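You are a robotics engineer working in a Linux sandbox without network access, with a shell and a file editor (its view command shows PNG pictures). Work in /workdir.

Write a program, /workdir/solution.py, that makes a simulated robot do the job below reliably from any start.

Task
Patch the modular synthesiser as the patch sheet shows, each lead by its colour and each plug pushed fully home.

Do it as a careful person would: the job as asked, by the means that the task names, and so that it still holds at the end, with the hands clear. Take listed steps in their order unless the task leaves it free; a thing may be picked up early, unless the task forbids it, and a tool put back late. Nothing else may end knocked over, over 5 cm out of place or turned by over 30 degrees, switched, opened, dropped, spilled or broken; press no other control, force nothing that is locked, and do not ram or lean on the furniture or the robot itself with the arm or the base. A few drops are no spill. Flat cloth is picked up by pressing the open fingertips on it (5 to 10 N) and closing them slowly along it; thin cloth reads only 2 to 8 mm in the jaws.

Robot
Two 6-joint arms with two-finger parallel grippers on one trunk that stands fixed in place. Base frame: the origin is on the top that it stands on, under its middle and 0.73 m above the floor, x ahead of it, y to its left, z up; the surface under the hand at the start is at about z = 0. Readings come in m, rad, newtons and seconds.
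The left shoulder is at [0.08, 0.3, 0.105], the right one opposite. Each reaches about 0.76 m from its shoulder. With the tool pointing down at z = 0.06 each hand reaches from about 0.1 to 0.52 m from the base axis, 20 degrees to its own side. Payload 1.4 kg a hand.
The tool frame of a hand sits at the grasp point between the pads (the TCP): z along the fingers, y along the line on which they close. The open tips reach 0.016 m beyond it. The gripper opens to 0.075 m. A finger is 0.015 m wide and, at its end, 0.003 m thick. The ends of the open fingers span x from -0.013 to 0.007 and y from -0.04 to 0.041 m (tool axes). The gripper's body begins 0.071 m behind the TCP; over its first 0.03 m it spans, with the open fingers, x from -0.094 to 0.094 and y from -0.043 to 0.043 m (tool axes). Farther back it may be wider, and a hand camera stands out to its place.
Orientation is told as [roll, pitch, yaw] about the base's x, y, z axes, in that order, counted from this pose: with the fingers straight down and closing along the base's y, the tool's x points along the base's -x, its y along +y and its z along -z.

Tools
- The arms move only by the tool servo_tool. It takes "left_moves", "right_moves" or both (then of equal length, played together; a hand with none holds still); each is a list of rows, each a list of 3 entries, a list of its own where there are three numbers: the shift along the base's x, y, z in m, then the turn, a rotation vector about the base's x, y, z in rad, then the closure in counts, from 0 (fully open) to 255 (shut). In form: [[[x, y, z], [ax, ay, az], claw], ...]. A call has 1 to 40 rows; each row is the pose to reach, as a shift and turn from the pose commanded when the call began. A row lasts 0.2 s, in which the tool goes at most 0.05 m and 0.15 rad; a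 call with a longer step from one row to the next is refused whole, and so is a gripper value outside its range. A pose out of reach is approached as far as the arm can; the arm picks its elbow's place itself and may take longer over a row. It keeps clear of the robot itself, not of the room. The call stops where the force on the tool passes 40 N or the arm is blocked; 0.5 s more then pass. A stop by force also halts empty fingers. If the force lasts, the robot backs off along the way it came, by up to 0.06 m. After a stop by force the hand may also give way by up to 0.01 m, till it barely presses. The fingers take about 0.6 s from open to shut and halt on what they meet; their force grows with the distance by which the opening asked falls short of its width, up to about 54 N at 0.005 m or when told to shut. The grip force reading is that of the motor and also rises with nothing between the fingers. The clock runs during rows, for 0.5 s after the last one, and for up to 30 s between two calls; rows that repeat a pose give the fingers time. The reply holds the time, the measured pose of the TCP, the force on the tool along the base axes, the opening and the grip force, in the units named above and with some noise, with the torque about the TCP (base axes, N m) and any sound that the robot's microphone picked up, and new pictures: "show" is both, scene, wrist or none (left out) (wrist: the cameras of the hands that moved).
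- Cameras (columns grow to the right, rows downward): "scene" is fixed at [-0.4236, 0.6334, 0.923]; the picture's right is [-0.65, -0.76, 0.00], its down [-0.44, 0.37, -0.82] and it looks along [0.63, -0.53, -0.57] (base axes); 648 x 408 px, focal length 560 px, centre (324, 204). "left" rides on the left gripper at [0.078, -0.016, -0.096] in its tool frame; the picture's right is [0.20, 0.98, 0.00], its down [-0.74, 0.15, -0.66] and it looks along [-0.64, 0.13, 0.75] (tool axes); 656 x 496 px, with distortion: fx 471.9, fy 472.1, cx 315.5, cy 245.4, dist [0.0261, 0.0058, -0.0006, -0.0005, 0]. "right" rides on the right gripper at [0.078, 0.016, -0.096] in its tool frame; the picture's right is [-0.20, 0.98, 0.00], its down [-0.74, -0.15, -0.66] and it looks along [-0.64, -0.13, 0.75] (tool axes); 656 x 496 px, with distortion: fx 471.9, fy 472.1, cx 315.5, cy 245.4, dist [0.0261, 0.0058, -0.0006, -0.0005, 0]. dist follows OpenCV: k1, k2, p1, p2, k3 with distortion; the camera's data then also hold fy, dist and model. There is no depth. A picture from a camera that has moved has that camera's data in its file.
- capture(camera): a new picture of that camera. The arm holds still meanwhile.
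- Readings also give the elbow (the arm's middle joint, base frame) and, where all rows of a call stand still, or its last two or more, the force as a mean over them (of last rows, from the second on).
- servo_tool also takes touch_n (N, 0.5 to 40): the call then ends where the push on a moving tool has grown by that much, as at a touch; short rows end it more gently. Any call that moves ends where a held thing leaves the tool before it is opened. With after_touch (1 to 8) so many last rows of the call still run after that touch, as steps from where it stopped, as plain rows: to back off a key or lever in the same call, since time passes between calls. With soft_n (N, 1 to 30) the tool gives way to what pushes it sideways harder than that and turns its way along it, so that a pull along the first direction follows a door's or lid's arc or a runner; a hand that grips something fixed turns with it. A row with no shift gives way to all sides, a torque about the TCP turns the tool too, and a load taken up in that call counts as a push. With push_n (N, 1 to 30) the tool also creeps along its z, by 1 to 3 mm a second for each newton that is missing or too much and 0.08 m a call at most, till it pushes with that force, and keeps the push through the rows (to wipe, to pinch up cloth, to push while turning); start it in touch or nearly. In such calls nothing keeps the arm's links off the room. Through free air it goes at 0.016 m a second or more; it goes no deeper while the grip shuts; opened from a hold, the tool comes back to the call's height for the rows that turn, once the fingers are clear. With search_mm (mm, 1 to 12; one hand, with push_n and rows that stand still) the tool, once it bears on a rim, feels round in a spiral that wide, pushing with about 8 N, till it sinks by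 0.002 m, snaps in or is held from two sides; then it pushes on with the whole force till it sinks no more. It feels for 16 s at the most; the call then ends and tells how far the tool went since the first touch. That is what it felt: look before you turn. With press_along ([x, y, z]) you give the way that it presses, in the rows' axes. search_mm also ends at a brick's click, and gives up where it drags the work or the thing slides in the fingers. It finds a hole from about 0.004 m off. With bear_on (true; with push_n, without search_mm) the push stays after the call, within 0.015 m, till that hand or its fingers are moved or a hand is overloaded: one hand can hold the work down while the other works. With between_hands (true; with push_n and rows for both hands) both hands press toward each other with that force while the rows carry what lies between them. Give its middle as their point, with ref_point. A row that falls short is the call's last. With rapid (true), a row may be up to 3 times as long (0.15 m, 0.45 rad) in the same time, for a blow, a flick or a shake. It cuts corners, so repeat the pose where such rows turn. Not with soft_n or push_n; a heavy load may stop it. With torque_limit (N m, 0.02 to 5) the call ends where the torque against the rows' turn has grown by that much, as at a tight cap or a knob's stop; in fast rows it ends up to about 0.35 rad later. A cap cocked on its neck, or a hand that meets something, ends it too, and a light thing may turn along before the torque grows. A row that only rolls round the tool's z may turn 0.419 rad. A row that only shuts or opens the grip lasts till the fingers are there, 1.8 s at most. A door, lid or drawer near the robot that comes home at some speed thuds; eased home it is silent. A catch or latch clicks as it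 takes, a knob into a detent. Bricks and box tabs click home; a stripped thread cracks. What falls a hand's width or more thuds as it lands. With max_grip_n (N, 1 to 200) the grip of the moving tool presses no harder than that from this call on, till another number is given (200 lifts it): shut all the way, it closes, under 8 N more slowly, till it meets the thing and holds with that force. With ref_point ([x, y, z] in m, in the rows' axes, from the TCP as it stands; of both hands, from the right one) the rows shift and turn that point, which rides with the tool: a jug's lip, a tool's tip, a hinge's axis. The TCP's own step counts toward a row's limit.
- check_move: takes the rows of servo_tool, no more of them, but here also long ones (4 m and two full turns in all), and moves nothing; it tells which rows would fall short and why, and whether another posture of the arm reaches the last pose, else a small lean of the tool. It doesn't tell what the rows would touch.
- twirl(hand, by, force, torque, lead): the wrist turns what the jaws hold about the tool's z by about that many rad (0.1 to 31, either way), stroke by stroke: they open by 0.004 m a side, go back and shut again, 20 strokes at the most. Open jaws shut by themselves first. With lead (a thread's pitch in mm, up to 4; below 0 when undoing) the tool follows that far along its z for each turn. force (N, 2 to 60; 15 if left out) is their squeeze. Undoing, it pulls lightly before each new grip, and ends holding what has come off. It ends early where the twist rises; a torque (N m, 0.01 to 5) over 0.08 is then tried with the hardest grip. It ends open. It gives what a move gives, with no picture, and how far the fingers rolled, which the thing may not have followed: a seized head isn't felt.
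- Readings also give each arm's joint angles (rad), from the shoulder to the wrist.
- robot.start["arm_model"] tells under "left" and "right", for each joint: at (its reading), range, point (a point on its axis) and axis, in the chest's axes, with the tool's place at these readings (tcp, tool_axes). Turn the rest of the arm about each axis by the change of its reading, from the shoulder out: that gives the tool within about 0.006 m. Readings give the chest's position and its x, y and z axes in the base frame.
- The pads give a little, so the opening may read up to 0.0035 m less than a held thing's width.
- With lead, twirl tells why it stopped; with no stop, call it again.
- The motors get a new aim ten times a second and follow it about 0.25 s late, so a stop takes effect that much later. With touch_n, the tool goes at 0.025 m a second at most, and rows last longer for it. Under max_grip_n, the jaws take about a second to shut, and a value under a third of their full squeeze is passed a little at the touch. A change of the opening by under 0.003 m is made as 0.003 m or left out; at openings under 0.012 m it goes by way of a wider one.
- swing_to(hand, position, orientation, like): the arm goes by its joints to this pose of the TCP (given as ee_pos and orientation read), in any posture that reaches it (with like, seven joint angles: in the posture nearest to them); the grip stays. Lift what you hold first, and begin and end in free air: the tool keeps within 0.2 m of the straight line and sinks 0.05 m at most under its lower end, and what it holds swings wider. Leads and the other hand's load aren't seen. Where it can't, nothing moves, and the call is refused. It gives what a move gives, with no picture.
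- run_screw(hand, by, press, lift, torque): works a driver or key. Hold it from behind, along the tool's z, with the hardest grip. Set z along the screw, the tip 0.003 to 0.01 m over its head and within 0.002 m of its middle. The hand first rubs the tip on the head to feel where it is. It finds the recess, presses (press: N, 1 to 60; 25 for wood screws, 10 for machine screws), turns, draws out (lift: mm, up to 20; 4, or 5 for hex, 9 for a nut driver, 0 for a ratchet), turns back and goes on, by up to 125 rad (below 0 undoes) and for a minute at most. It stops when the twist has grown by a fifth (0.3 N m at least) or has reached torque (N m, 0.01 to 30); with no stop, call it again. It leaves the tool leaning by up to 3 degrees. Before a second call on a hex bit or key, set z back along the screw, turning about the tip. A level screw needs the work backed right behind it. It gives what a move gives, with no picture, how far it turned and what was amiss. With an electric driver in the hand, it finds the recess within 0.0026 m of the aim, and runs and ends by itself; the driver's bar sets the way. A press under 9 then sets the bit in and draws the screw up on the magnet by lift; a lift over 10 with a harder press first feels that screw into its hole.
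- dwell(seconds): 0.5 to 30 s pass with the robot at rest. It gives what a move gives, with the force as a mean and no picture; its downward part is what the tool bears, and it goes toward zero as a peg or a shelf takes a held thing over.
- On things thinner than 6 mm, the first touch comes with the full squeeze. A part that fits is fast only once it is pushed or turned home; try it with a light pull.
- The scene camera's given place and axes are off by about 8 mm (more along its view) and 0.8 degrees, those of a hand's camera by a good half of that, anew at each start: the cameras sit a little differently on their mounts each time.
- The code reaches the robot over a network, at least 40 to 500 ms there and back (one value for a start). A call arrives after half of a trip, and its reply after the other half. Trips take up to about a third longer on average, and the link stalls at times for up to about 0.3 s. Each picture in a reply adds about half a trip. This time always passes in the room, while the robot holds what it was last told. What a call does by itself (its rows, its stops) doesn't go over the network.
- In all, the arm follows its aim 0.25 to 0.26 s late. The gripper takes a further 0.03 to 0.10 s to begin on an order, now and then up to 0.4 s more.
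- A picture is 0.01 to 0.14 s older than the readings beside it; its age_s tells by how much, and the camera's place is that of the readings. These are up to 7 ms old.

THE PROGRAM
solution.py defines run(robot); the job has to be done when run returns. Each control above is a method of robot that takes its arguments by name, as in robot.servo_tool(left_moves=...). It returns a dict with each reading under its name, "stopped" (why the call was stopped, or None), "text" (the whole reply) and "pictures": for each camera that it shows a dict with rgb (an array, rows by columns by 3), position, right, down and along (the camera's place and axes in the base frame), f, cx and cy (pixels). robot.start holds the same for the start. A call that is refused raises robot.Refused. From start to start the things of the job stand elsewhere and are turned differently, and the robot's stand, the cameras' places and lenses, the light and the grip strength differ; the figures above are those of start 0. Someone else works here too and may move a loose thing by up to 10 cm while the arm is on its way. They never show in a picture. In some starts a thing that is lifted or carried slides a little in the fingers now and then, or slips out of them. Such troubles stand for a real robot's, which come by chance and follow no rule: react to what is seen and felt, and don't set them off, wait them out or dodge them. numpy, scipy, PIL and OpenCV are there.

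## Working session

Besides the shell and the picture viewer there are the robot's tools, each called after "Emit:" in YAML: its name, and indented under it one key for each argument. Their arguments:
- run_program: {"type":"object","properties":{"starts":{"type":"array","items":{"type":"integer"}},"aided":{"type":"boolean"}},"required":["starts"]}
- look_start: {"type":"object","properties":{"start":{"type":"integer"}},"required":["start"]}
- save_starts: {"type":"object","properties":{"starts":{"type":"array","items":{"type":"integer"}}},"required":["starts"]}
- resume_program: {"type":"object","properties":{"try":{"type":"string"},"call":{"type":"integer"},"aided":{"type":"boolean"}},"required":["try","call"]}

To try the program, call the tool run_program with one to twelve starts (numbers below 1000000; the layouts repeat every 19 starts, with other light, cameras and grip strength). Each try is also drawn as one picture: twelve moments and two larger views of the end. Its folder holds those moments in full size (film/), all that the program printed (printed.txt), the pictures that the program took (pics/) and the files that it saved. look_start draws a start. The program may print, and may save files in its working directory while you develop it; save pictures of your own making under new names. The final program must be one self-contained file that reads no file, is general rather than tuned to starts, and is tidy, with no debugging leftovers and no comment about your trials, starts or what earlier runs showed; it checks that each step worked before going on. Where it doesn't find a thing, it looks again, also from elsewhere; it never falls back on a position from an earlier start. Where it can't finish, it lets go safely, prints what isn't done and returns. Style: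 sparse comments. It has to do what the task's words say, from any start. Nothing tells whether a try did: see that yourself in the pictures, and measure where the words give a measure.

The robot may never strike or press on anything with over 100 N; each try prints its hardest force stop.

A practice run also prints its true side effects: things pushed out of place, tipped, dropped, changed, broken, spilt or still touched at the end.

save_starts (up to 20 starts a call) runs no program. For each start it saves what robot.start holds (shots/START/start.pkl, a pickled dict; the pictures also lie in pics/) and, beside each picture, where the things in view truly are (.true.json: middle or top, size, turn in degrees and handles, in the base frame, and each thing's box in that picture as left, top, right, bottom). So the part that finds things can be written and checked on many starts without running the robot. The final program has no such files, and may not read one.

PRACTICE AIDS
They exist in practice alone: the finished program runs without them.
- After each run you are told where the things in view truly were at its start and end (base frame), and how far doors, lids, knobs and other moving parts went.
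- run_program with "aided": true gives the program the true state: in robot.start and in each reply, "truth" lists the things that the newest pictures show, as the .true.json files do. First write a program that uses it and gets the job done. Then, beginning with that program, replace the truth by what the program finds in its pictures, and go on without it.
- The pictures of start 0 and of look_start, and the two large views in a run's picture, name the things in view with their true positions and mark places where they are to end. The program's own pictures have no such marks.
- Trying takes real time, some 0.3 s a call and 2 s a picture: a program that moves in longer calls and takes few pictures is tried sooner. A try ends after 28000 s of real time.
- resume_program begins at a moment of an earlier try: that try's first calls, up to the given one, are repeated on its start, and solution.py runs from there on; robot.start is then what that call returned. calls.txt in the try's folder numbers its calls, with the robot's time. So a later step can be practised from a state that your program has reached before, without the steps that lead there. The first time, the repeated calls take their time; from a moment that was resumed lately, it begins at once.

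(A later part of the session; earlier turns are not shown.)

```bash
cd /workdir && cat src/b_vision.py
```

```text
def disc(size):
    return cv2.getStructuringElement(cv2.MORPH_ELLIPSE, (size, size))


class View:
    """A picture, with the camera's place p and axes R in the base frame."""

    def __init__(self, picture, p, R, gains, fingers=()):
        self.p, self.R = p, R
        self.rgb = picture["rgb"].astype(np.float32) * np.float32(gains)
        self.f = picture["f"]
        self.K = np.array([[self.f, 0, picture["cx"]], [0, picture.get("fy", self.f), picture["cy"]], [0, 0, 1.0]])
        self.dist = np.array(picture.get("dist", np.zeros(5)), float)
        self.smooth = cv2.GaussianBlur(self.rgb, (0, 0), 0.7)
        self.grey = self.smooth.mean(2)
        self.hsv = cv2.cvtColor(self.smooth / 255, cv2.COLOR_RGB2HSV)
        self.glare = cv2.blur(picture["rgb"].max(2), (3, 3)) > 246
        self.hand = cv2.dilate(self.silhouettes(fingers), disc(5))

    def silhouettes(self, solids):
        mask = np.zeros(self.grey.shape, np.uint8)
        for points in solids:
            uv = self.pixels(points[self.depth(points) > 0.015])
            if len(uv) > 2:
                cv2.fillConvexPoly(mask, cv2.convexHull(uv.round().astype(np.int32)), 1)
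        return mask

    def rays(self, uv):
        flat = cv2.undistortPoints(np.asarray(uv, float).reshape(-1, 1, 2), self.K, self.dist).reshape(-1, 2)
        return np.c_[flat, np.ones(len(flat))] @ self.R.T

    def on_plane(self, uv, point, normal=UP):
        rays = self.rays(uv)
        return self.p + rays * ((point - self.p) @ normal / np.minimum(rays @ normal, -1e-3))[:, None]

    def depth(self, points):
        return (points - self.p) @ self.R[:, 2]

    def lens(self, local):
        z = np.maximum(local[..., 2], 1e-3)
        x, y = local[..., 0] / z, local[..., 1] / z
        k1, k2, p1, p2, k3 = self.dist
        r = np.minimum(x * x + y * y, 4)
        gain = 1 + r * (k1 + r * (k2 + r * k3))
        u = x * gain + 2 * p1 * x * y + p2 * (r + 2 * x * x)
        v = y * gain + p1 * (r + 2 * y * y) + 2 * p2 * x * y
        return np.stack([u * self.K[0, 0] + self.K[0, 2], v * self.K[1, 1] + self.K[1, 2]], -1)

    def pixels(self, points):
        return self.lens((points - self.p) @ self.R)

    def inside(self, uv, border=0):
        rows, columns = self.grey.shape
        return ((uv >= border) & (uv <= np.array([columns, rows]) - 1 - border)).all(-1)

    def sees(self, points, border=5):
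        uv = self.pixels(points)
        return (self.depth(points) > 0.03) & self.inside(uv, border) & (sample(self.hand, uv) < 0.5)

    def mask(self, colour, dimmest=0.1):
        low, high, least = COLOURS[colour]
        hue, saturation, value = cv2.split(self.hsv)
        beyond = (hue - low) % 360 - (high - low)
        sure = ((beyond < 0) & (saturation > least) & (value > dimmest)).astype(np.uint8)
        washed_out = self.glare & (beyond < 4) & (saturation > 0.7 * least)
        return sure | cv2.dilate(sure, np.ones((31, 31), np.uint8)) & washed_out


def sample(image, uv):
    flat = np.clip(uv, -9, 9999).astype(np.float32).reshape(-1, *np.atleast_2d(uv).shape[-2:])
    values = cv2.remap(image.astype(np.float32, copy=False), flat[..., 0], flat[..., 1], cv2.INTER_LINEAR)
    return values.reshape(np.shape(uv)[:-1] + image.shape[2:])


def find_fingertip(grey, near):
    """The end of the dark finger that comes into the picture from below."""
    u, v = np.round(near).astype(int) - 75
    window = grey[v:v + 150, u:u + 150]
    dark, light = np.percentile(window, [1, 75])
    window = cv2.morphologyEx(np.uint8(window < 0.75 * dark + 0.25 * light), cv2.MORPH_OPEN, np.ones((3, 3), np.uint8))
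    labels = cv2.connectedComponents(window)[1]
    bottom = labels[-1][labels[-1] > 0]
    if not len(bottom):
        return None
    finger = labels == np.bincount(bottom).argmax()
    widths = finger.sum(1)
    top = np.argmax(widths > 0)
    if not 0 < top < 130 or not 7 < widths[top + 4] < 20 or not 15 < widths[top + 15] < 36:
        return None
    columns = np.nonzero(finger[top + 1:top + 5])[1]
    return np.array([u + columns.mean(), v + top + 0.5 - min(widths[top] / 7, 1)])


def find_rings(view):
    """Grey rings round a dark hole on a light ground: column, row and width in pixels."""
    ground = cv2.morphologyEx(cv2.GaussianBlur(view.grey, (0, 0), 1.2), cv2.MORPH_CLOSE, np.ones((71, 71), np.uint8))
    shade = view.grey / np.maximum(ground, 1)
    turns = np.linspace(0, 2 * np.pi, 32, endpoint=False)
    radii = np.linspace(0, 1.4, 29)
    rings = []
    for threshold in (0.8, 0.72, 0.62):
        for outline in cv2.findContours((shade < threshold).astype(np.uint8), cv2.RETR_LIST, cv2.CHAIN_APPROX_NONE)[0]:
            if not 16 < len(outline) < 260:
                continue
            centre, (a, b), slant = cv2.fitEllipse(outline)
            if min(a, b) < max(3.5, 0.18 * max(a, b)) or abs(cv2.contourArea(outline) / (np.pi * a * b / 4) - 1) > 0.12:
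                continue
            if any(norm(np.subtract(centre, ring[:2])) < ring[2] / 2 for ring in rings):
                continue
            spokes = np.c_[(a / 2 + 0.4) * np.cos(turns), (b / 2 + 0.4) * np.sin(turns)] @ yawed(rad(slant))[:2, :2].T
            profile = sample(shade, centre + spokes[:, None] * radii[:, None])
            core, band, outer = profile[:, :4].mean(), np.median(profile[:, 14:17]), np.median(profile[:, 25:])
            if core > band - 0.08 or band > outer - 0.15 or profile[:, 15].std() > 0.08 or profile[:, 25].std() > 0.09:
                continue
            edge = radii[16] + 0.05 * (np.clip((outer - profile[:, 16:26]) / (outer - band), 0, 1).sum(1) - 0.5)
            centre, size, _ = cv2.fitEllipse((centre + spokes * edge[:, None]).astype(np.float32))
            rings.append((*centre, max(size)))
    return np.array(rings).reshape(-1, 3)


def refine_pose(view, points, uv, R, t):
    turn, shift = cv2.solvePnPRefineLM(np.ascontiguousarray(points), np.ascontiguousarray(uv), view.K, view.dist,
                                       rotvec(R).reshape(3, 1), t.reshape(3, 1).copy())
    return rot(turn.ravel()), shift.ravel()


def grid_matches(view, uv, origin, axes, scale=1.0, slack=1.2):
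    """Ways to lay the jacks' pattern over marks that lie near a plane, fullest first: (jacks, marks, place, axes)."""
    if len(uv) < 4:
        return []
    spots = (view.on_plane(uv, origin, axes[:, 2]) - origin) @ axes @ [1, 1j, 0]
    pattern = JACKS * scale
    grid = pattern @ [1, 1j, 0]
    guesses = {}
    for a in spots:
        for turn in np.r_[(spots - a) / (1j * COLUMN), (spots - a) / ROW] / scale:
            if 0.7 < abs(turn) < 1.4 and abs(np.angle(turn)) < 0.75:
                for node in grid:
                    gaps = abs((a + (grid - node) * turn)[:, None] - spots)
                    hit = np.nonzero(gaps.min(1) < 0.011)[0]
                    if len(hit) >= 4:
                        guesses[tuple(hit), tuple(gaps.argmin(1)[hit])] = a - node * turn, np.angle(turn)
    found = {}
    for (hit, seen), (centre, yaw) in sorted(guesses.items(), key=lambda guess: -len(guess[0][0]))[:60]:
        R, t = view.R.T @ axes @ yawed(yaw), view.R.T @ (origin + axes @ [centre.real, centre.imag, 0] - view.p)
        for tolerance in (6, 2 * slack, slack):
            R, t = refine_pose(view, pattern[list(hit)], uv[list(seen)], R, t)
            gaps = norm(view.lens(pattern @ R.T + t)[:, None] - uv, axis=2)
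            hit = np.nonzero(gaps.min(1) < tolerance)[0]
            seen = gaps.argmin(1)[hit]
            if len(hit) < 4:
                break
        if len(hit) >= 4 and (view.R @ R)[:, 2] @ axes[:, 2] > 0.97:
            found[tuple(hit), tuple(seen)] = hit, seen, view.p + view.R @ t, view.R @ R
    return sorted(found.values(), key=lambda match: -len(match[0]))


def panel_rings(view):
    rings = find_rings(view)
    if not len(rings):
        return rings[:, :2]
    depths = view.depth(view.on_plane(rings[:, :2], PANEL_Z * UP))
    return rings[abs(rings[:, 2] * depths / view.f / 0.012 - 1) < 0.35, :2]


def read_sheet(view, origin, axes):
    """The drawing's place and axes and, if all of it is in view, the jacks of each colour."""
    size = 0.017 * view.f / view.depth(origin)
    marks, colours = list(find_rings(view)[:, :2]), {}
    for colour in COLOURS:
        dots = cv2.morphologyEx(view.mask(colour), cv2.MORPH_OPEN, disc(int(0.4 * size) | 1))
        for middle in cv2.connectedComponentsWithStats(dots)[3][1:]:
            colours[len(marks)] = colour
            marks.append(middle)
    matches = grid_matches(view, np.array(marks), origin, axes, SHEET_SCALE, slack=2.5)
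    if not matches or (len(matches) > 1 and len(matches[1][0]) == len(matches[0][0])):
        return None
    jacks, seen, p, R = matches[0]
    patch = {}
    for jack, mark in zip(jacks, seen):
        if mark in colours:
            patch.setdefault(colours[mark], []).append(int(jack))
    nodes = SHEET_SCALE * JACKS @ R.T + p
    dotted = sum(sample(view.mask(colour), view.pixels(nodes)) > 0.5 for colour in COLOURS).sum()
    whole = view.sees(nodes).all() and dotted == 2 * len(patch) and all(len(pair) == 2 for pair in patch.values())
    return p, R, patch if whole else {}


def stands_home(view, colour, jack):
    """Whether a plug of that colour is seen standing on the jack at that place with no gap under its body."""
    sight = view.p - jack
    rim = jack + [BODY_R * direction(heading(sight) + turn) for turn in (-0.6, -0.3, 0, 0.3, 0.6)]
    heights = np.r_[-0.002, 0.0026:0.008:0.001, 0.012:0.025:0.003]
    coloured = sample(view.mask(colour, 0.06), view.pixels(rim[:, None] + np.outer(heights, UP))) > 0.5
    feet = ~coloured[:, 0] & coloured[:, 1:7].all(1)
    return angle_between(sight, UP) > rad(28) and feet.sum() > 1 and coloured[:, 7:].mean() > 0.5


def cable_under(view, tip):
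    """Whether a cable seems to pass under the body of an upright plug whose pin ends there."""
    toward = unit(level(view.p - tip))
    columns = [aside * np.cross(UP, toward) + np.outer(np.linspace(-0.002, top, 16), UP)
               for aside, top in ((-0.009, 0.02), (-0.003, 0.012), (0.003, 0.012), (0.009, 0.02))]
    uv = view.pixels(tip + BODY_R * toward + columns)
    return any((sample(view.mask(colour), uv).sum(1) > 1).sum() > 1 for colour in COLOURS)


def local_mean(image, where, sigma):
    weight = where.astype(np.float32)
    total = cv2.GaussianBlur(image * weight[..., None], (0, 0), sigma)
    return total / (cv2.GaussianBlur(weight, (0, 0), sigma)[..., None] + 1e-6)


class Outline:
    """How far each pixel is covered by one colour, to fit plugs to."""

    def __init__(self, view, colour, dimmest=0.1):
        self.view, self.saturation = view, COLOURS[colour][2]
        raw = view.mask(colour, dimmest)
        solid = cv2.morphologyEx(raw, cv2.MORPH_OPEN, np.ones((2, 2), np.uint8), anchor=(0, 0))
        self.mask = cv2.morphologyEx(raw & cv2.dilate(solid, disc(5)), cv2.MORPH_CLOSE, disc(5))
        core, outside = cv2.erode(self.mask, disc(3)), cv2.dilate(self.mask, disc(7)) == 0
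        behind = local_mean(view.rgb, outside, 2.0)
        span = local_mean(view.rgb, core, 2.0) - behind
        self.cover = np.clip(((view.smooth - behind) * span).sum(2) / ((span * span).sum(2) + 1), 0, 1)
        self.cover[outside] = 0
        self.cover[cv2.erode(core, disc(3)) > 0] = 1
        self.known = cv2.dilate(view.hand & (self.mask == 0), disc(5)) == 0

    def distance(self, uv, centre, axis):
        """How far outside a plug's silhouette these pixels lie."""
        across = unit(np.cross(axis, self.view.p - centre))
        turns = np.linspace(0, 2 * np.pi, 24, endpoint=False)
        circle = np.outer(np.cos(turns), across) + np.outer(np.sin(turns), np.cross(axis, across))
        nearest = np.inf
        for part in PLUG:
            rim = self.view.pixels(centre + part[:, :1, None] * axis + part[:, 1:, None] * circle).reshape(-1, 2)
            hull = rim[cv2.convexHull(rim.astype(np.float32), returnPoints=False).ravel()]
            normals = (np.roll(hull, -1, axis=0) - hull)[:, ::-1] * [1, -1]
            normals /= norm(normals, axis=1, keepdims=True) + 1e-12
            nearest = np.minimum(nearest, (uv @ normals.T - (hull * normals).sum(1)).max(1))
        return nearest

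    def band(self, centre, axis, reach, step):
        """The pixels near a plug's outline, their distance from it, and which of them can be seen."""
        ends = self.view.pixels(np.array([centre + 0.013 * axis, centre - 0.026 * axis]))
        extra = 1.3 * BODY_R * self.view.f / self.view.depth(centre) + reach
        low, high = np.clip([ends.min(0) - extra, ends.max(0) + extra], -100, 800).astype(int)
        uv = np.mgrid[low[0]:high[0] + 1:step, low[1]:high[1] + 1:step].reshape(2, -1).T
        uv = uv[((uv - ends[1]) @ (ends[0] - ends[1]) > 0) | (norm(uv - ends.mean(0), axis=1) < extra)]
        distance = self.distance(uv, centre, axis)
        uv, distance = uv[abs(distance) < reach], distance[abs(distance) < reach]
        seen = self.view.inside(uv)
        seen[seen] = self.known[uv[seen, 1], uv[seen, 0]]
        return uv, distance, seen

    def fit(self, pose_of, x, prior, blurs=(0.2, 0.12, 0.06, 0.03, 0.0)):
        """The parameters x whose plug, as pose_of gives it, fits the colour's edges best."""
        x = np.array(x, float)
        for blur in blurs:
            centre, axis = pose_of(x)
            if not 0.06 < self.view.depth(centre) < 0.8:
                break
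            soft = max(blur * 2 * BODY_R * self.view.f / self.view.depth(centre), 0.7)
            step = max(1, int(soft))
            uv, _, seen = self.band(centre, axis, 3 * soft + 1, step)
            uv = uv[seen]
            if len(uv) < 20:
                break
            cover = self.cover[uv[:, 1], uv[:, 0]]

            def residuals(y):
                model = 0.5 - 0.5 * np.tanh(self.distance(uv, *pose_of(y)) / (2 * soft))
                return np.r_[(model - cover) * step * 1.2 / np.sqrt(soft), prior(y)]

            for _ in range(3):
                r = residuals(x)
                J = np.array([(residuals(x + 1e-6 * e) - r) / 1e-6 for e in np.eye(len(x))]).T
                change = np.linalg.lstsq(J, -r, rcond=None)[0]
                x = next((x + k * change for k in (0.8, 0.3) if norm(residuals(x + k * change)) < norm(r)), x)
        return x

    def judge(self, centre, axis):
        """The share of a plug's outline that is in view, and the share of that which doesn't fit."""
        if not 0.06 < self.view.depth(centre) < 0.8:
            return 0.0, 1.0
        slack = max(0.0004 * self.view.f / self.view.depth(centre), 0.8)
        uv, distance, seen = self.band(centre, axis, 3.5 * slack, 1)
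        clear = seen & (abs(distance) > slack)
        if clear.sum() < 20:
            return 0.0, 1.0
        wrong = (self.cover[uv[clear, 1], uv[clear, 0]] > 0.5) != (distance[clear] < 0)
        middle, tail = self.view.pixels(np.array([centre, centre - 0.02 * axis]))
        crossed = (distance[clear] > 0) & ((uv[clear] - middle) @ (tail - middle) > 0)
        return seen.mean(), np.mean(wrong * np.where(crossed, 0.3, 1))

    def plugs(self, ignored):
        """The plugs in view, as (centre, axis toward the pin), and the places of what may be more of them."""
        view = self.view
        rows, columns = np.nonzero(self.mask)
        if not len(rows):
            return [], []
        uv = np.c_[columns, rows]
        thickness = cv2.distanceTransform(self.mask, cv2.DIST_L2, 5)[rows, columns]
        depths = np.minimum(view.depth(view.on_plane(uv, BODY_R * UP)), 0.5)
        vividness = (view.hsv[..., 1] + 0.2 * view.glare)[rows, columns]
        core = np.zeros_like(self.mask)
        core[rows, columns] = thickness * depths / view.f > 0.0043
        count, labels = cv2.connectedComponents(core & (ignored == 0))
        blobs = [(labels[rows, columns] == label, True) for label in range(1, count)]
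        plugs, hints = [], []
        while blobs:
            blob, whole = blobs.pop()
            widest = thickness[blob].max()
            part = blob & (thickness > 0.75 * widest)
            if part.sum() < 10 or vividness[part].mean() < self.saturation + 0.04:
                continue
            ray = view.rays(uv[part].mean(0))[0]
            middle = view.p + ray * min(BODY_R * view.f / widest, depths[part].mean())
            if middle[2] > 0.12 or view.depth(middle) > 0.48:
                continue
            azimuth = heading(np.linalg.eigh(np.cov(view.on_plane(uv[part], middle)[:, :2].T))[1][:, 1])
            plug = self.best_plug(middle if whole else view.p + ray * depths[part].mean(), azimuth, lying=not whole)
            if plug is None and whole:
                # It may be two plugs that lie against each other: try the blob's ends one by one.
                hints.append(view.p + ray * min(1.5 * view.depth(middle), depths[part].mean()))
                ends = [uv[blob].mean(0)]
                for _ in range(3):
                    ends.append(uv[blob][norm(uv[blob][:, None] - ends, axis=2).min(1).argmax()])
                    blobs.append((blob & (norm(uv - ends[-1], axis=1) * depths < 0.021 * view.f), False))
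            elif plug and all(norm(plug[0] - other[0]) > 0.011 for other in plugs):
                plugs.append(plug)
        return plugs, hints

    def misfit(self, uv, centre, axis):
        model = 0.5 - 0.5 * np.tanh(self.distance(uv, centre, axis) / 1.4)
        return ((model - self.cover[uv[:, 1], uv[:, 0]]) ** 2).sum()

    def best_plug(self, middle, azimuth, lying):
        def pose_of(x):
            return x[:3], direction(x[3], x[4])

        sight = unit(middle - self.view.p)
        across = unit(direction(azimuth) - sight * (direction(azimuth) @ sight))
        spread = [0.02, 0.02, 0.0005, 1, 0.01] if lying else [0.02, 0.02, 0.01, 1, 0.4]
        fits = []
        for turn in rad([25, -25, 155, -155]):
            axis = direction(azimuth + turn) if lying else across * np.cos(turn) + sight * np.sin(turn)
            guess = np.r_[middle, heading(axis), np.arcsin(axis[2])]
            plug = pose_of(self.fit(pose_of, guess, lambda x: (x - guess) / spread))
            seen, wrong = self.judge(*plug)
            least = 0.62 if self.view.sees(plug[0] + 0.016 * plug[1]) else 0.75
            if seen > least and wrong < (0.115 if lying else 0.065) and -0.02 < plug[0][2] < 0.12:
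                fits.append(plug)
        if not fits:
            return None
        uv, _, seen = self.band(*fits[0], 6, 1)
        self.dbg=[(round(self.misfit(uv[seen], *plug)),round(np.degrees(np.arcsin(plug[1][2])))) for plug in fits] #DBG
        return min(fits, key=lambda plug: self.misfit(uv[seen], *plug))


def in_hand(x):
    """A held plug's centre and axis in the tool's frame, from its place, its slant and its skew."""
    slant, skew = x[..., 3], x[..., 4]
    return x[..., :3], np.stack([np.sin(slant) * np.cos(skew), np.sin(skew), np.cos(slant) * np.cos(skew)], -1)


def plug_edges():
    """Points on a plug's edges: along, across and toward the camera, the normal along and across, and a weight."""
    half = [(s, 1.75, 0, 0, 1, 1.0) for s in np.linspace(18, 24, 5)]
    half += [(s, 1.75, 0, 0, 1, -0.7) for s in (27.5, 29, 30.5)]
    half += [(26.7, 0.3, 0, 1, 0, 2.5), (25.9, 1.15, 0, 0.5, 0.87, 1.5)]
    half += [(s, 5.8, 0, 0, 1, 0.6) for s in np.linspace(-13, 12, 12)]
    half += [(s, 6.35 + 0.155 * s, 0, 0, 1, 0.5) for s in (-17.5, -19.5, -21.5)]
    half += [(s, r, np.sqrt(5.8 ** 2 - r ** 2), np.sign(s), 0, weight)
             for s, weight in ((-14.6, 0.8), (12.8, 1.0)) for r in np.linspace(2.4, 5.2, 5)]
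    return np.vstack([np.array(half) * [0.001, 0.001 * side, 0.001, 1, side, 1] for side in (1, -1)])


EDGES = plug_edges()


def edge_strengths(view, image, centre, axis):
    """For many poses of a plug, how much the image's channels step across each point of its edges."""
    along, aside, toward, forward, sideways, _ = EDGES.T[..., None]
    centre, axis = centre[:, None], axis[:, None]
    across = np.cross(axis, view.p - centre)
    across /= norm(across, axis=2, keepdims=True)
    face_seen = ((view.p - centre) * axis).sum(2, keepdims=True) > along
    bulge = toward * np.where(face_seen & (along > 0), -1, 1)
    points = centre + along * axis + aside * across + bulge * np.cross(across, axis)
    step = 0.0004 * (forward * axis + sideways * across)
    return sample(image, view.pixels(points - step)) - sample(image, view.pixels(points + step))


def fit_hold(view, image, p, R, slant):
    """The score and the hold (see in_hand) of the plug of about that slant whose edges fit the image best."""
    front = (EDGES[:, 0] > 0) & (EDGES[:, 2] > 0)
    guess = np.r_[-0.004, 0, 0.016, slant, 0]
    spread = np.diag([0.0035, 0.0005, 0.006, 0.08, 0.018])
    spread[:3, :3] = spread[:3, :3] @ rot([0, -slant, 0])
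    random = np.random.default_rng(0)
    trials = 1.3 * random.normal(size=(2500, 5))
    for width in 0.5 * 0.72 ** np.arange(11):
        centre, axis = in_hand(guess + trials @ spread)
        steps = edge_strengths(view, image, p + centre @ R.T, axis @ R.T)
        scores = (1 - 1.5 / (1.5 + norm(steps[..., :3], axis=2))) @ EDGES[:, 5] + 0.5 * steps[:, front, 3].sum(1)
        order = np.argsort(0.1 * (trials ** 2).sum(1) - scores)
        best = trials[order[:25]]
        scatter = width * random.normal(size=(600, 5)) * random.random((600, 5))
        blend = 0.7 * (random.choice(best, 600) - random.choice(best, 600)) * (width < 0.3)
        trials = np.vstack([best, np.repeat(best, 24, axis=0) + scatter + blend])
    return scores[order[0]], guess + best[0] @ spread
```

```bash
cd /workdir && sh dev/fin.sh && python3 -c "import solution" && cp solution.py /tmp/final_060.py && cp -r src /tmp/src_060 && rm -rf __pycache__
```

```text
once: ['run']
undefined: set()
1836 lines; longest [(119, 1229), (119, 1436), (119, 1539), (120, 264), (120, 1215), (120, 1264)] over120 0
[]
```

Emit:
run_program:
  starts: [1900,1901,1902,1904,1905,1906,1907,1909,1910,1916,1917,1918]

```text
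start 1900: the program ran to its end; ended at 1417 s after 818 calls; force stops 0; side effects: none; picture: runs/060_start1900/film.png
truly, at the start (base frame, m): red patch lead middle [0.497, 0.305, 0.003]; red patch plug middle [0.519, 0.205, 0.006], turned -158.0 degrees; red patch plug middle [0.551, 0.219, 0.006], turned -158.0 degrees; yellow patch lead middle [0.601, -0.458, 0.004]; yellow patch plug middle [0.603, -0.36, 0.006], turned 163.0 degrees; yellow patch plug middle [0.644, -0.361, 0.006], turned 167.0 degrees; blue patch lead middle [0.55, -0.437, 0.004]; blue patch plug middle [0.518, -0.339, 0.006], turned -174.0 degrees; blue patch plug middle [0.56, -0.336, 0.006], turned -173.0 degrees; green patch lead middle [0.446, 0.31, 0.004]; green patch plug middle [0.427, 0.21, 0.006], turned 178.0 degrees; green patch plug middle [0.45, 0.211, 0.006], turned 173.0 degrees; orange patch lead middle [0.48, -0.47, 0.003]; orange patch plug middle [0.428, -0.382, 0.006], turned -161.0 degrees; orange patch plug middle [0.468, -0.368, 0.006], turned -161.0 degrees; purple patch lead middle [0.634, 0.3, 0.003]
truly, at the end (base frame, m): red patch lead middle [0.38, -0.012, 0.093]; red patch plug middle [0.347, -0.038, 0.063], turned 86.0 degrees; red patch plug middle [0.34, 0.065, 0.063], turned 124.0 degrees; yellow patch lead middle [0.377, -0.046, 0.088]; yellow patch plug middle [0.307, 0.011, 0.063], turned -116.0 degrees; yellow patch plug middle [0.351, -0.09, 0.063], turned -126.0 degrees; blue patch lead middle [0.311, -0.121, 0.083]; blue patch plug middle [0.355, -0.142, 0.063], turned 45.0 degrees; blue patch plug middle [0.314, -0.093, 0.063], turned 33.0 degrees; green patch lead middle [0.356, -0.109, 0.095]; green patch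 plug middle [0.31, -0.041, 0.063], turned -73.0 degrees; green patch plug middle [0.322, -0.196, 0.063], turned 118.0 degrees; orange patch lead middle [0.335, -0.191, 0.08]; orange patch plug middle [0.281, -0.147, 0.063], turned -111.0 degrees; orange patch plug middle [0.358, -0.194, 0.063], turned -47.0 degrees; purple patch lead middle [0.304, -0.068, 0.132]

start 1901: the program ran to its end; ended at 1301 s after 774 calls; force stops 0; side effects: none; picture: runs/060_start1901/film.png
truly, at the start (base frame, m): red patch lead middle [0.497, 0.434, 0.003]; red patch plug middle [0.48, 0.333, 0.006], turned -178.0 degrees; red patch plug middle [0.522, 0.334, 0.006], turned -178.0 degrees; yellow patch lead middle [0.597, -0.288, 0.003]; blue patch lead middle [0.523, -0.294, 0.003]; blue patch plug middle [0.479, -0.201, 0.006], turned -166.0 degrees; blue patch plug middle [0.52, -0.191, 0.006], turned -166.0 degrees; green patch lead middle [0.362, 0.477, 0.003]; green patch plug middle [0.377, 0.376, 0.006], turned -160.0 degrees; green patch plug middle [0.416, 0.39, 0.006], turned -160.0 degrees; orange patch lead middle [0.428, -0.337, 0.003]; orange patch plug middle [0.385, -0.244, 0.006], turned -167.0 degrees; orange patch plug middle [0.426, -0.235, 0.006], turned -167.0 degrees; purple patch lead middle [0.596, 0.453, 0.003]; purple patch plug middle [0.557, 0.359, 0.006], turned 169.0 degrees; purple patch plug middle [0.598, 0.351, 0.006], turned 169.0 degrees
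truly, at the end (base frame, m): red patch lead middle [0.307, 0.155, 0.092]; red patch plug middle [0.268, 0.127, 0.063], turned 73.0 degrees; red patch plug middle [0.267, 0.23, 0.063], turned 103.0 degrees; yellow patch lead middle [0.298, 0.126, 0.092]; yellow patch plug middle [0.231, 0.178, 0.063], turned -119.0 degrees; yellow patch plug middle [0.268, 0.075, 0.063], turned -83.0 degrees; blue patch lead middle [0.301, 0.051, 0.101]; blue patch plug middle [0.268, 0.023, 0.063], turned -122.0 degrees; blue patch plug middle [0.231, 0.074, 0.063], turned -163.0 degrees; green patch lead middle [0.225, 0.064, 0.087]; green patch plug middle [0.231, 0.127, 0.063], turned -17.0 degrees; green patch plug middle [0.232, -0.029, 0.063], turned 112.0 degrees; orange patch lead middle [0.249, 0.014, 0.155]; orange patch plug middle [0.269, -0.029, 0.063], turned -2.0 degrees; orange patch plug middle [0.195, 0.022, 0.063], turned -122.0 degrees; purple patch lead middle [0.253, 0.104, 0.113]
truly, parts that move: cooler swing button slides from 0 (shut) to 1 (open) mm: -0 at the start, -0 to -0 on the way, -0 at the end; cooler cool button slides from 0 (shut) to 1 (open) mm: -0 at the start, -0 to -0 on the way, -0 at the end; cooler speed button slides from 0 (shut) to 1 (open) mm: -0 at the start, -0 to -0 on the way, -0 at the end; cooler power button slides from 0 (shut) to 1 (open) mm: -0 at the start, -0 to -0 on the way, -0 at the end; seventh cooler louvre turns from 0 (shut) to 35 (open) degrees: 0 at the start, 0 to 0 on the way, 0 at the end; sixth cooler louvre turns from 0 (shut) to 35 (open) degrees: 0 at the start, 0 to 0 on the way, 0 at the end

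start 1902: the program ran to its end; ended at 1181 s after 675 calls; force stops 0; side effects: none; picture: runs/060_start1902/film.png
truly, at the start (base frame, m): red patch lead middle [0.421, 0.352, 0.003]; red patch plug middle [0.402, 0.251, 0.006], turned -179.0 degrees; red patch plug middle [0.444, 0.252, 0.006], turned -179.0 degrees; yellow patch lead middle [0.534, -0.461, 0.003]; yellow patch plug middle [0.496, -0.366, 0.006], turned -170.0 degrees; yellow patch plug middle [0.537, -0.359, 0.006], turned -170.0 degrees; blue patch lead middle [0.453, -0.415, 0.003]; blue patch plug middle [0.41, -0.322, 0.006], turned -167.0 degrees; blue patch plug middle [0.451, -0.312, 0.006], turned -167.0 degrees; green patch lead middle [0.329, 0.35, 0.003]; green patch plug middle [0.326, 0.247, 0.006], turned -170.0 degrees; green patch plug middle [0.367, 0.255, 0.006], turned -170.0 degrees; orange patch lead middle [0.353, -0.389, 0.003]; orange patch plug middle [0.374, -0.289, 0.006], turned -180.0 degrees; purple patch lead middle [0.558, 0.387, 0.003]; purple patch plug middle [0.5, 0.309, 0.006], turned 145.0 degrees
truly, at the end (base frame, m): red patch lead middle [0.266, 0.028, 0.09]; red patch plug middle [0.23, 0.105, 0.064], turned 124.0 degrees; yellow patch lead middle [0.256, 0.0, 0.085]; yellow patch plug middle [0.19, 0.055, 0.063], turned -129.0 degrees; yellow patch plug middle [0.221, -0.051, 0.063], turned -79.0 degrees; blue patch lead middle [0.181, -0.085, 0.084]; blue patch plug middle [0.218, -0.103, 0.063], turned -134.0 degrees; blue patch plug middle [0.184, -0.048, 0.063], turned -148.0 degrees; green patch lead middle [0.221, -0.062, 0.09]; green patch plug middle [0.178, -0.152, 0.063], turned 104.0 degrees; green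 patch plug middle [0.187, 0.004, 0.063], turned 137.0 degrees; orange patch lead middle [0.192, -0.153, 0.078]; orange patch plug middle [0.144, -0.098, 0.063], turned -91.0 degrees; orange patch plug middle [0.215, -0.154, 0.063], turned -46.0 degrees; purple patch lead middle [0.203, -0.03, 0.104]; purple patch plug middle [0.153, 0.058, 0.063], turned 76.0 degrees

start 1904: the program ran to its end; ended at 1710 s after 1052 calls; force stops 0; side effects: none; picture: runs/060_start1904/film.png
truly, at the start (base frame, m): red patch lead middle [0.476, 0.348, 0.003]; red patch plug middle [0.466, 0.246, 0.006], turned -174.0 degrees; red patch plug middle [0.508, 0.251, 0.006], turned -174.0 degrees; yellow patch lead middle [0.548, -0.384, 0.003]; yellow patch plug middle [0.545, -0.282, 0.006], turned 170.0 degrees; yellow patch plug middle [0.586, -0.289, 0.006], turned 170.0 degrees; blue patch lead middle [0.492, -0.397, 0.003]; blue patch plug middle [0.46, -0.3, 0.006], turned -173.0 degrees; blue patch plug middle [0.502, -0.295, 0.006], turned -173.0 degrees; green patch lead middle [0.386, 0.371, 0.003]; green patch plug middle [0.368, 0.27, 0.006], turned -178.0 degrees; green patch plug middle [0.41, 0.271, 0.006], turned -178.0 degrees; orange patch lead middle [0.391, -0.428, 0.003]; orange patch plug middle [0.38, -0.326, 0.006], turned 174.0 degrees; orange patch plug middle [0.422, -0.33, 0.006], turned 174.0 degrees; purple patch lead middle [0.586, 0.337, 0.003]
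truly, at the end (base frame, m): red patch lead middle [0.313, 0.063, 0.082]; red patch plug middle [0.253, 0.103, 0.063], turned 100.0 degrees; red patch plug middle [0.266, 0.0, 0.063], turned -154.0 degrees; yellow patch lead middle [0.269, 0.0, 0.095]; yellow patch plug middle [0.223, 0.046, 0.063], turned 49.0 degrees; yellow patch plug middle [0.273, -0.052, 0.063], turned 16.0 degrees; blue patch lead middle [0.261, -0.031, 0.109]; blue patch plug middle [0.235, -0.057, 0.063], turned -82.0 degrees; blue patch plug middle [0.279, -0.103, 0.063], turned -130.0 degrees; green patch lead middle [0.272, -0.069, 0.086]; green patch plug middle [0.23, -0.005, 0.063], turned -61.0 degrees; green patch plug middle [0.249, -0.16, 0.063], turned 107.0 degrees; orange patch lead middle [0.262, -0.159, 0.08]; orange patch plug middle [0.206, -0.113, 0.063], turned -132.0 degrees; orange patch plug middle [0.286, -0.155, 0.063], turned -70.0 degrees; purple patch lead middle [0.232, -0.057, 0.096]
truly, parts that move: cooler swing button slides from 0 (shut) to 1 (open) mm: -0 at the start, -0 to -0 on the way, -0 at the end

start 1905: the program ran to its end; ended at 1371 s after 794 calls; force stops 0; side effects: none; picture: runs/060_start1905/film.png
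truly, at the start (base frame, m): red patch lead middle [0.392, 0.388, 0.005]; red patch plug middle [0.421, 0.291, 0.006], turned -153.0 degrees; red patch plug middle [0.451, 0.303, 0.006], turned -156.0 degrees; yellow patch lead middle [0.55, -0.411, 0.003]; yellow patch plug middle [0.501, -0.321, 0.006], turned -164.0 degrees; yellow patch plug middle [0.541, -0.309, 0.006], turned -164.0 degrees; blue patch lead middle [0.431, -0.412, 0.003]; blue patch plug middle [0.406, -0.313, 0.006], turned -178.0 degrees; blue patch plug middle [0.448, -0.311, 0.006], turned -178.0 degrees; green patch lead middle [0.376, 0.329, 0.006]; green patch plug middle [0.33, 0.236, 0.006], turned 164.0 degrees; green patch plug middle [0.374, 0.227, 0.006], turned 169.0 degrees; orange patch lead middle [0.353, -0.389, 0.003]; orange patch plug middle [0.332, -0.289, 0.006], turned 180.0 degrees; orange patch plug middle [0.374, -0.289, 0.006], turned -180.0 degrees; purple patch lead middle [0.508, 0.389, 0.003]
truly, at the end (base frame, m): red patch lead middle [0.287, 0.031, 0.091]; red patch plug middle [0.248, -0.003, 0.063], turned 64.0 degrees; red patch plug middle [0.241, 0.1, 0.063], turned 126.0 degrees; yellow patch lead middle [0.276, 0.002, 0.094]; yellow patch plug middle [0.208, 0.046, 0.063], turned -33.0 degrees; yellow patch plug middle [0.252, -0.055, 0.063], turned -73.0 degrees; blue patch lead middle [0.269, -0.046, 0.122]; blue patch plug middle [0.215, -0.058, 0.063], turned -90.0 degrees; blue patch plug middle [0.256, -0.107, 0.063], turned -128.0 degrees; green patch lead middle [0.247, -0.079, 0.084]; green patch plug middle [0.211, -0.006, 0.063], turned -15.0 degrees; green patch plug middle [0.222, -0.161, 0.063], turned 119.0 degrees; orange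 patch lead middle [0.218, -0.141, 0.159]; orange patch plug middle [0.259, -0.159, 0.063], turned 14.0 degrees; orange patch plug middle [0.182, -0.112, 0.063], turned -130.0 degrees; purple patch lead middle [0.205, -0.055, 0.104]

start 1906: the program ran to its end; ended at 1369 s after 876 calls; force stops 0; side effects: none; picture: runs/060_start1906/film.png
truly, at the start (base frame, m): red patch lead middle [0.572, 0.397, 0.003]; red patch plug middle [0.557, 0.296, 0.006], turned -176.0 degrees; red patch plug middle [0.599, 0.299, 0.006], turned -176.0 degrees; yellow patch lead middle [0.691, -0.406, 0.003]; yellow patch plug middle [0.645, -0.315, 0.006], turned -165.0 degrees; yellow patch plug middle [0.685, -0.304, 0.006], turned -165.0 degrees; blue patch lead middle [0.583, -0.387, 0.003]; blue patch plug middle [0.555, -0.288, 0.006], turned -176.0 degrees; blue patch plug middle [0.597, -0.285, 0.006], turned -176.0 degrees; green patch lead middle [0.511, 0.4, 0.003]; green patch plug middle [0.479, 0.302, 0.006], turned 173.0 degrees; green patch plug middle [0.52, 0.298, 0.006], turned 173.0 degrees; orange patch lead middle [0.503, -0.339, 0.003]; orange patch plug middle [0.482, -0.239, 0.006], turned 180.0 degrees; orange patch plug middle [0.524, -0.239, 0.006], turned -180.0 degrees; purple patch lead middle [0.647, 0.396, 0.003]
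truly, at the end (base frame, m): red patch lead middle [0.429, 0.092, 0.114]; red patch plug middle [0.382, 0.14, 0.063], turned 96.0 degrees; red patch plug middle [0.376, 0.036, 0.063], turned -162.0 degrees; yellow patch lead middle [0.329, 0.006, 0.085]; yellow patch plug middle [0.373, -0.016, 0.063], turned 92.0 degrees; yellow patch plug middle [0.342, 0.09, 0.063], turned -48.0 degrees; blue patch lead middle [0.325, -0.071, 0.089]; blue patch plug middle [0.369, -0.068, 0.063], turned -132.0 degrees; blue patch plug middle [0.336, -0.013, 0.063], turned -158.0 degrees; green patch lead middle [0.367, -0.035, 0.088]; green patch plug middle [0.339, 0.038, 0.063], turned -61.0 degrees; green patch plug middle [0.33, -0.117, 0.063], turned 120.0 degrees; orange patch lead middle [0.344, -0.116, 0.082]; orange patch plug middle [0.296, -0.064, 0.063], turned -130.0 degrees; orange patch plug middle [0.367, -0.119, 0.063], turned -35.0 degrees; purple patch lead middle [0.357, 0.015, 0.113]
truly, parts that move: cooler swing button slides from 0 (shut) to 1 (open) mm: -0 at the start, -0 to -0 on the way, -0 at the end

start 1907: the program ran to its end; ended at 1325 s after 850 calls; force stops 0; side effects: none; picture: runs/060_start1907/film.png
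truly, at the start (base frame, m): red patch lead middle [0.463, 0.427, 0.003]; red patch plug middle [0.466, 0.325, 0.006], turned -166.0 degrees; red patch plug middle [0.506, 0.335, 0.006], turned -166.0 degrees; yellow patch lead middle [0.545, -0.344, 0.006]; yellow patch plug middle [0.57, -0.239, 0.006], turned 158.0 degrees; yellow patch plug middle [0.609, -0.269, 0.006], turned 156.0 degrees; blue patch lead middle [0.525, -0.341, 0.003]; blue patch plug middle [0.456, -0.271, 0.006], turned -150.0 degrees; blue patch plug middle [0.495, -0.237, 0.006], turned -158.0 degrees; green patch lead middle [0.364, 0.437, 0.003]; green patch plug middle [0.37, 0.335, 0.006], turned -165.0 degrees; green patch plug middle [0.41, 0.346, 0.006], turned -165.0 degrees; orange patch lead middle [0.398, -0.29, 0.003]; orange patch plug middle [0.385, -0.188, 0.006], turned 175.0 degrees; orange patch plug middle [0.427, -0.191, 0.006], turned 175.0 degrees; purple patch lead middle [0.532, 0.505, 0.003]
truly, at the end (base frame, m): red patch lead middle [0.339, 0.154, 0.12]; red patch plug middle [0.296, 0.1, 0.063], turned 74.0 degrees; red patch plug middle [0.29, 0.204, 0.063], turned 104.0 degrees; yellow patch lead middle [0.29, 0.067, 0.096]; yellow patch plug middle [0.3, 0.048, 0.063], turned 86.0 degrees; yellow patch plug middle [0.256, 0.15, 0.063], turned 171.0 degrees; blue patch lead middle [0.313, 0.062, 0.106]; blue patch plug middle [0.302, -0.004, 0.063], turned -127.0 degrees; green patch lead middle [0.303, 0.031, 0.085]; green patch plug middle [0.259, 0.098, 0.063], turned 130.0 degrees; orange patch lead middle [0.26, -0.043, 0.157]; orange patch plug middle [0.228, -0.008, 0.063], turned -126.0 degrees; purple patch lead middle [0.28, 0.076, 0.11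]; purple patch plug middle [0.219, 0.147, 0.063], turned 130.0 degrees; cooler swing button middle [0.327, -0.569, 0.03], slid to -0.0 (shut 0.0, open 0.001); cooler cool button middle [0.298, -0.6, 0.03], slid to -0.0 (shut 0.0, open 0.001)
truly, parts that move: cooler swing button slides from 0 (shut) to 1 (open) mm: -0 at the start, -0 to -0 on the way, -0 at the end; cooler speed button slides from 0 (shut) to 1 (open) mm: -0 at the start, -0 to -0 on the way, -0 at the end; cooler power button slides from 0 (shut) to 1 (open) mm: -0 at the start, -0 to -0 on the way, -0 at the end; seventh cooler louvre turns from 0 (shut) to 35 (open) degrees: 0 at the start, 0 to 0 on the way, 0 at the end; sixth cooler louvre turns from 0 (shut) to 35 (open) degrees: 0 at the start, 0 to 0 on the way, 0 at the end; cooler cool button slides from 0 (shut) to 1 (open) mm: -0 at the start, -0 to -0 on the way, -0 at the end

start 1909: the program ran to its end; ended at 1165 s after 708 calls; force stops 0; side effects: none; picture: runs/060_start1909/film.png
truly, at the start (base frame, m): red patch lead middle [0.552, 0.393, 0.003]; red patch plug middle [0.518, 0.302, 0.006], turned 159.0 degrees; red patch plug middle [0.557, 0.287, 0.006], turned 159.0 degrees; yellow patch lead middle [0.597, -0.347, 0.003]; yellow patch plug middle [0.603, -0.245, 0.006], turned 165.0 degrees; yellow patch plug middle [0.644, -0.256, 0.006], turned 165.0 degrees; blue patch lead middle [0.524, -0.392, 0.003]; blue patch plug middle [0.502, -0.292, 0.006], turned -179.0 degrees; blue patch plug middle [0.544, -0.292, 0.006], turned -179.0 degrees; green patch lead middle [0.424, 0.384, 0.003]; green patch plug middle [0.429, 0.282, 0.006], turned -166.0 degrees; green patch plug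 middle [0.469, 0.292, 0.006], turned -166.0 degrees; orange patch lead middle [0.418, -0.353, 0.003]; orange patch plug middle [0.426, -0.251, 0.006], turned 164.0 degrees; orange patch plug middle [0.466, -0.262, 0.006], turned 164.0 degrees; purple patch lead middle [0.6, 0.46, 0.003]
truly, at the end (base frame, m): red patch lead middle [0.371, 0.096, 0.092]; red patch plug middle [0.332, 0.056, 0.063], turned 73.0 degrees; red patch plug middle [0.328, 0.16, 0.063], turned 112.0 degrees; yellow patch lead middle [0.362, 0.068, 0.093]; yellow patch plug middle [0.293, 0.106, 0.063], turned -117.0 degrees; yellow patch plug middle [0.334, 0.004, 0.063], turned -62.0 degrees; blue patch lead middle [0.305, -0.071, 0.085]; blue patch plug middle [0.297, 0.002, 0.063], turned -73.0 degrees; blue patch plug middle [0.337, -0.048, 0.063], turned -130.0 degrees; green patch lead middle [0.339, -0.009, 0.096]; green patch plug middle [0.302, -0.101, 0.063], turned 76.0 degrees; green patch plug middle [0.295, 0.054, 0.063], turned 141.0 degrees; orange patch lead middle [0.297, -0.089, 0.156]; orange patch plug middle [0.262, -0.051, 0.063], turned -106.0 degrees; purple patch lead middle [0.277, -0.001, 0.086]; purple patch plug middle [0.3, -0.05, 0.063], turned 75.0 degrees

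start 1910: the program ran to its end; ended at 1363 s after 883 calls; force stops 0; side effects: none; picture: runs/060_start1910/film.png
truly, at the start (base frame, m): red patch lead middle [0.605, 0.411, 0.003]; red patch plug middle [0.577, 0.313, 0.006], turned 176.0 degrees; red patch plug middle [0.619, 0.31, 0.006], turned 176.0 degrees; yellow patch lead middle [0.696, -0.336, 0.003]; yellow patch plug middle [0.668, -0.237, 0.006], turned -176.0 degrees; yellow patch plug middle [0.71, -0.234, 0.006], turned -176.0 degrees; blue patch lead middle [0.549, -0.343, 0.003]; blue patch plug middle [0.569, -0.242, 0.006], turned 157.0 degrees; blue patch plug middle [0.608, -0.259, 0.006], turned 157.0 degrees; green patch lead middle [0.5, 0.404, 0.003]; green patch plug middle [0.477, 0.304, 0.006], turned 179.0 degrees; green patch plug middle [0.519, 0.303, 0.006], turned 179.0 degrees; orange patch lead middle [0.504, -0.37, 0.004]; orange patch plug middle [0.49, -0.266, 0.006], turned 179.0 degrees; orange patch plug middle [0.533, -0.274, 0.006], turned 175.0 degrees; purple patch lead middle [0.671, 0.432, 0.003]
truly, at the end (base frame, m): red patch lead middle [0.444, 0.115, 0.109]; red patch plug middle [0.395, 0.16, 0.063], turned 122.0 degrees; yellow patch lead middle [0.381, 0.026, 0.095]; yellow patch plug middle [0.388, 0.004, 0.063], turned 84.0 degrees; yellow patch plug middle [0.356, 0.11, 0.063], turned -169.0 degrees; blue patch lead middle [0.408, 0.011, 0.124]; blue patch plug middle [0.351, 0.006, 0.063], turned -90.0 degrees; green patch lead middle [0.388, -0.015, 0.088]; green patch plug middle [0.346, -0.098, 0.063], turned 127.0 degrees; green patch plug middle [0.353, 0.058, 0.063], turned 97.0 degrees; orange patch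 lead middle [0.361, -0.055, 0.156]; orange patch plug middle [0.383, -0.099, 0.063], turned -7.0 degrees; orange patch plug middle [0.311, -0.044, 0.063], turned -110.0 degrees; purple patch lead middle [0.37, 0.03, 0.119]; purple patch plug middle [0.319, 0.112, 0.063], turned 129.0 degrees; purple patch plug middle [0.348, -0.046, 0.063], turned 166.0 degrees

start 1916: the program ran to its end; ended at 1304 s after 782 calls; force stops 0; side effects: none; picture: runs/060_start1916/film.png
truly, at the start (base frame, m): red patch lead middle [0.459, 0.305, 0.004]; red patch plug middle [0.461, 0.2, 0.006], turned -163.0 degrees; yellow patch lead middle [0.583, -0.49, 0.003]; yellow patch plug middle [0.559, -0.391, 0.006], turned -178.0 degrees; yellow patch plug middle [0.601, -0.39, 0.006], turned -178.0 degrees; blue patch lead middle [0.477, -0.467, 0.003]; blue patch plug middle [0.471, -0.364, 0.006], turned 172.0 degrees; blue patch plug middle [0.512, -0.37, 0.006], turned 172.0 degrees; green patch lead middle [0.444, 0.33, 0.005]; green patch plug middle [0.371, 0.261, 0.006], turned 147.0 degrees; green patch plug middle [0.412, 0.228, 0.006], turned 149.0 degrees; orange patch lead middle [0.411, -0.444, 0.003]; orange patch plug middle [0.389, -0.344, 0.006], turned -180.0 degrees; orange patch plug middle [0.431, -0.343, 0.006], turned -180.0 degrees; purple patch lead middle [0.555, 0.305, 0.003]; patch sheet middle [0.525, -0.077, 0.133], turned -90.0 degrees
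truly, at the end (base frame, m): red patch lead middle [0.335, 0.023, 0.086]; red patch plug middle [0.283, 0.063, 0.063], turned 104.0 degrees; yellow patch lead middle [0.322, -0.027, 0.078]; yellow patch plug middle [0.3, -0.092, 0.063], turned -91.0 degrees; yellow patch plug middle [0.252, 0.008, 0.063], turned -15.0 degrees; blue patch lead middle [0.288, -0.155, 0.084]; blue patch plug middle [0.306, -0.143, 0.063], turned -101.0 degrees; blue patch plug middle [0.263, -0.096, 0.063], turned -130.0 degrees; green patch lead middle [0.303, -0.111, 0.091]; green patch plug middle [0.258, -0.044, 0.063], turned -53.0 degrees; orange patch lead middle [0.288, -0.198, 0.08]; orange patch plug middle [0.232, -0.151, 0.063], turned -112.0 degrees; purple patch lead middle [0.278, -0.07, 0.114]; purple patch plug middle [0.215, 0.004, 0.063], turned 130.0 degrees; cooler swing button middle [0.327, -0.719, 0.03], slid to -0.0 (shut 0.0, open 0.001); cooler cool button middle [0.298, -0.75, 0.03], slid to -0.0 (shut 0.0, open 0.001)
truly, parts that move: seventh cooler louvre turns from 0 (shut) to 35 (open) degrees: 0 at the start, 0 to 0 on the way, 0 at the end; cooler swing button slides from 0 (shut) to 1 (open) mm: -0 at the start, -0 to -0 on the way, -0 at the end; cooler cool button slides from 0 (shut) to 1 (open) mm: -0 at the start, -0 to -0 on the way, -0 at the end

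start 1917: the program ran to its end; ended at 1616 s after 866 calls; force stops 0; side effects: none; picture: runs/060_start1917/film.png
truly, at the start (base frame, m): red patch lead middle [0.498, 0.459, 0.003]; red patch plug middle [0.492, 0.358, 0.006], turned -168.0 degrees; red patch plug middle [0.534, 0.362, 0.006], turned -170.0 degrees; yellow patch lead middle [0.644, -0.361, 0.003]; yellow patch plug middle [0.621, -0.261, 0.006], turned -179.0 degrees; yellow patch plug middle [0.663, -0.26, 0.006], turned -179.0 degrees; blue patch lead middle [0.559, -0.347, 0.003]; blue patch plug middle [0.54, -0.247, 0.006], turned 179.0 degrees; blue patch plug middle [0.582, -0.247, 0.006], turned 179.0 degrees; green patch lead middle [0.462, 0.389, 0.004]; green patch plug middle [0.438, 0.288, 0.006], turned 176.0 degrees; green patch plug middle [0.477, 0.289, 0.006], turned 178.0 degrees; orange patch lead middle [0.446, -0.352, 0.003]; orange patch plug middle [0.427, -0.252, 0.006], turned 179.0 degrees; orange patch plug middle [0.469, -0.253, 0.006], turned 179.0 degrees; purple patch lead middle [0.569, 0.383, 0.003]
truly, at the end (base frame, m): red patch lead middle [0.339, 0.099, 0.108]; red patch plug middle [0.323, 0.036, 0.063], turned 76.0 degrees; red patch plug middle [0.325, 0.14, 0.063], turned 126.0 degrees; yellow patch lead middle [0.351, 0.035, 0.082]; yellow patch plug middle [0.287, 0.089, 0.063], turned -133.0 degrees; yellow patch plug middle [0.322, -0.016, 0.063], turned -116.0 degrees; blue patch lead middle [0.345, -0.011, 0.099]; blue patch plug middle [0.285, -0.015, 0.063], turned -91.0 degrees; blue patch plug middle [0.32, -0.068, 0.063], turned -108.0 degrees; green patch lead middle [0.313, -0.071, 0.079]; green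 patch plug middle [0.286, 0.037, 0.063], turned -3.0 degrees; green patch plug middle [0.282, -0.119, 0.063], turned 71.0 degrees; orange patch lead middle [0.296, -0.116, 0.082]; orange patch plug middle [0.246, -0.067, 0.063], turned -129.0 degrees; orange patch plug middle [0.319, -0.12, 0.063], turned -51.0 degrees; purple patch lead middle [0.311, 0.007, 0.105]
truly, parts that move: cooler swing button slides from 0 (shut) to 1 (open) mm: -0 at the start, -0 to -0 on the way, -0 at the end; cooler cool button slides from 0 (shut) to 1 (open) mm: -0 at the start, -0 to -0 on the way, -0 at the end; cooler speed button slides from 0 (shut) to 1 (open) mm: -0 at the start, -0 to -0 on the way, -0 at the end; cooler power button slides from 0 (shut) to 1 (open) mm: -0 at the start, -0 to -0 on the way, -0 at the end; seventh cooler louvre turns from 0 (shut) to 35 (open) degrees: 0 at the start, 0 to 0 on the way, 0 at the end

start 1918: the program ran to its end; ended at 1306 s after 788 calls; force stops 0; side effects: none; picture: runs/060_start1918/film.png
truly, at the start (base frame, m): red patch lead middle [0.512, 0.414, 0.003]; red patch plug middle [0.51, 0.311, 0.006], turned -169.0 degrees; yellow patch lead middle [0.657, -0.363, 0.003]; yellow patch plug middle [0.61, -0.278, 0.006], turned -154.0 degrees; yellow patch plug middle [0.648, -0.259, 0.006], turned -154.0 degrees; blue patch lead middle [0.515, -0.385, 0.003]; blue patch plug middle [0.517, -0.282, 0.006], turned 167.0 degrees; blue patch plug middle [0.558, -0.292, 0.006], turned 167.0 degrees; green patch lead middle [0.453, 0.395, 0.003]; green patch plug middle [0.429, 0.296, 0.006], turned 178.0 degrees; green patch plug middle [0.471, 0.294, 0.006], turned 178.0 degrees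; orange patch lead middle [0.453, -0.345, 0.003]; orange patch plug middle [0.429, -0.245, 0.006], turned -178.0 degrees; orange patch plug middle [0.471, -0.244, 0.006], turned -178.0 degrees; purple patch lead middle [0.58, 0.408, 0.003]; purple patch plug middle [0.643, 0.328, 0.006], turned -154.0 degrees
truly, at the end (base frame, m): red patch lead middle [0.364, 0.078, 0.113]; red patch plug middle [0.323, 0.05, 0.063], turned 96.0 degrees; red patch plug middle [0.331, 0.154, 0.063], turned 126.0 degrees; yellow patch lead middle [0.298, 0.048, 0.1]; yellow patch plug middle [0.319, -0.002, 0.063], turned -138.0 degrees; yellow patch plug middle [0.29, 0.105, 0.063], turned -87.0 degrees; blue patch lead middle [0.332, 0.011, 0.109]; blue patch plug middle [0.282, 0.001, 0.063], turned -89.0 degrees; blue patch plug middle [0.315, -0.053, 0.063], turned -130.0 degrees; green patch lead middle [0.317, -0.012, 0.086]; green patch plug middle [0.274, -0.103, 0.063], turned 117.0 degrees; green patch plug middle [0.286, 0.053, 0.063], turned 97.0 degrees; orange patch lead middle [0.266, -0.122, 0.124]; orange patch plug middle [0.241, -0.048, 0.064], turned -134.0 degrees; orange patch plug middle [0.311, -0.105, 0.063], turned -167.0 degrees; purple patch lead middle [0.305, 0.03, 0.114]
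truly, parts that move: cooler swing button slides from 0 (shut) to 1 (open) mm: -0 at the start, -0 to -0 on the way, -0 at the end
```

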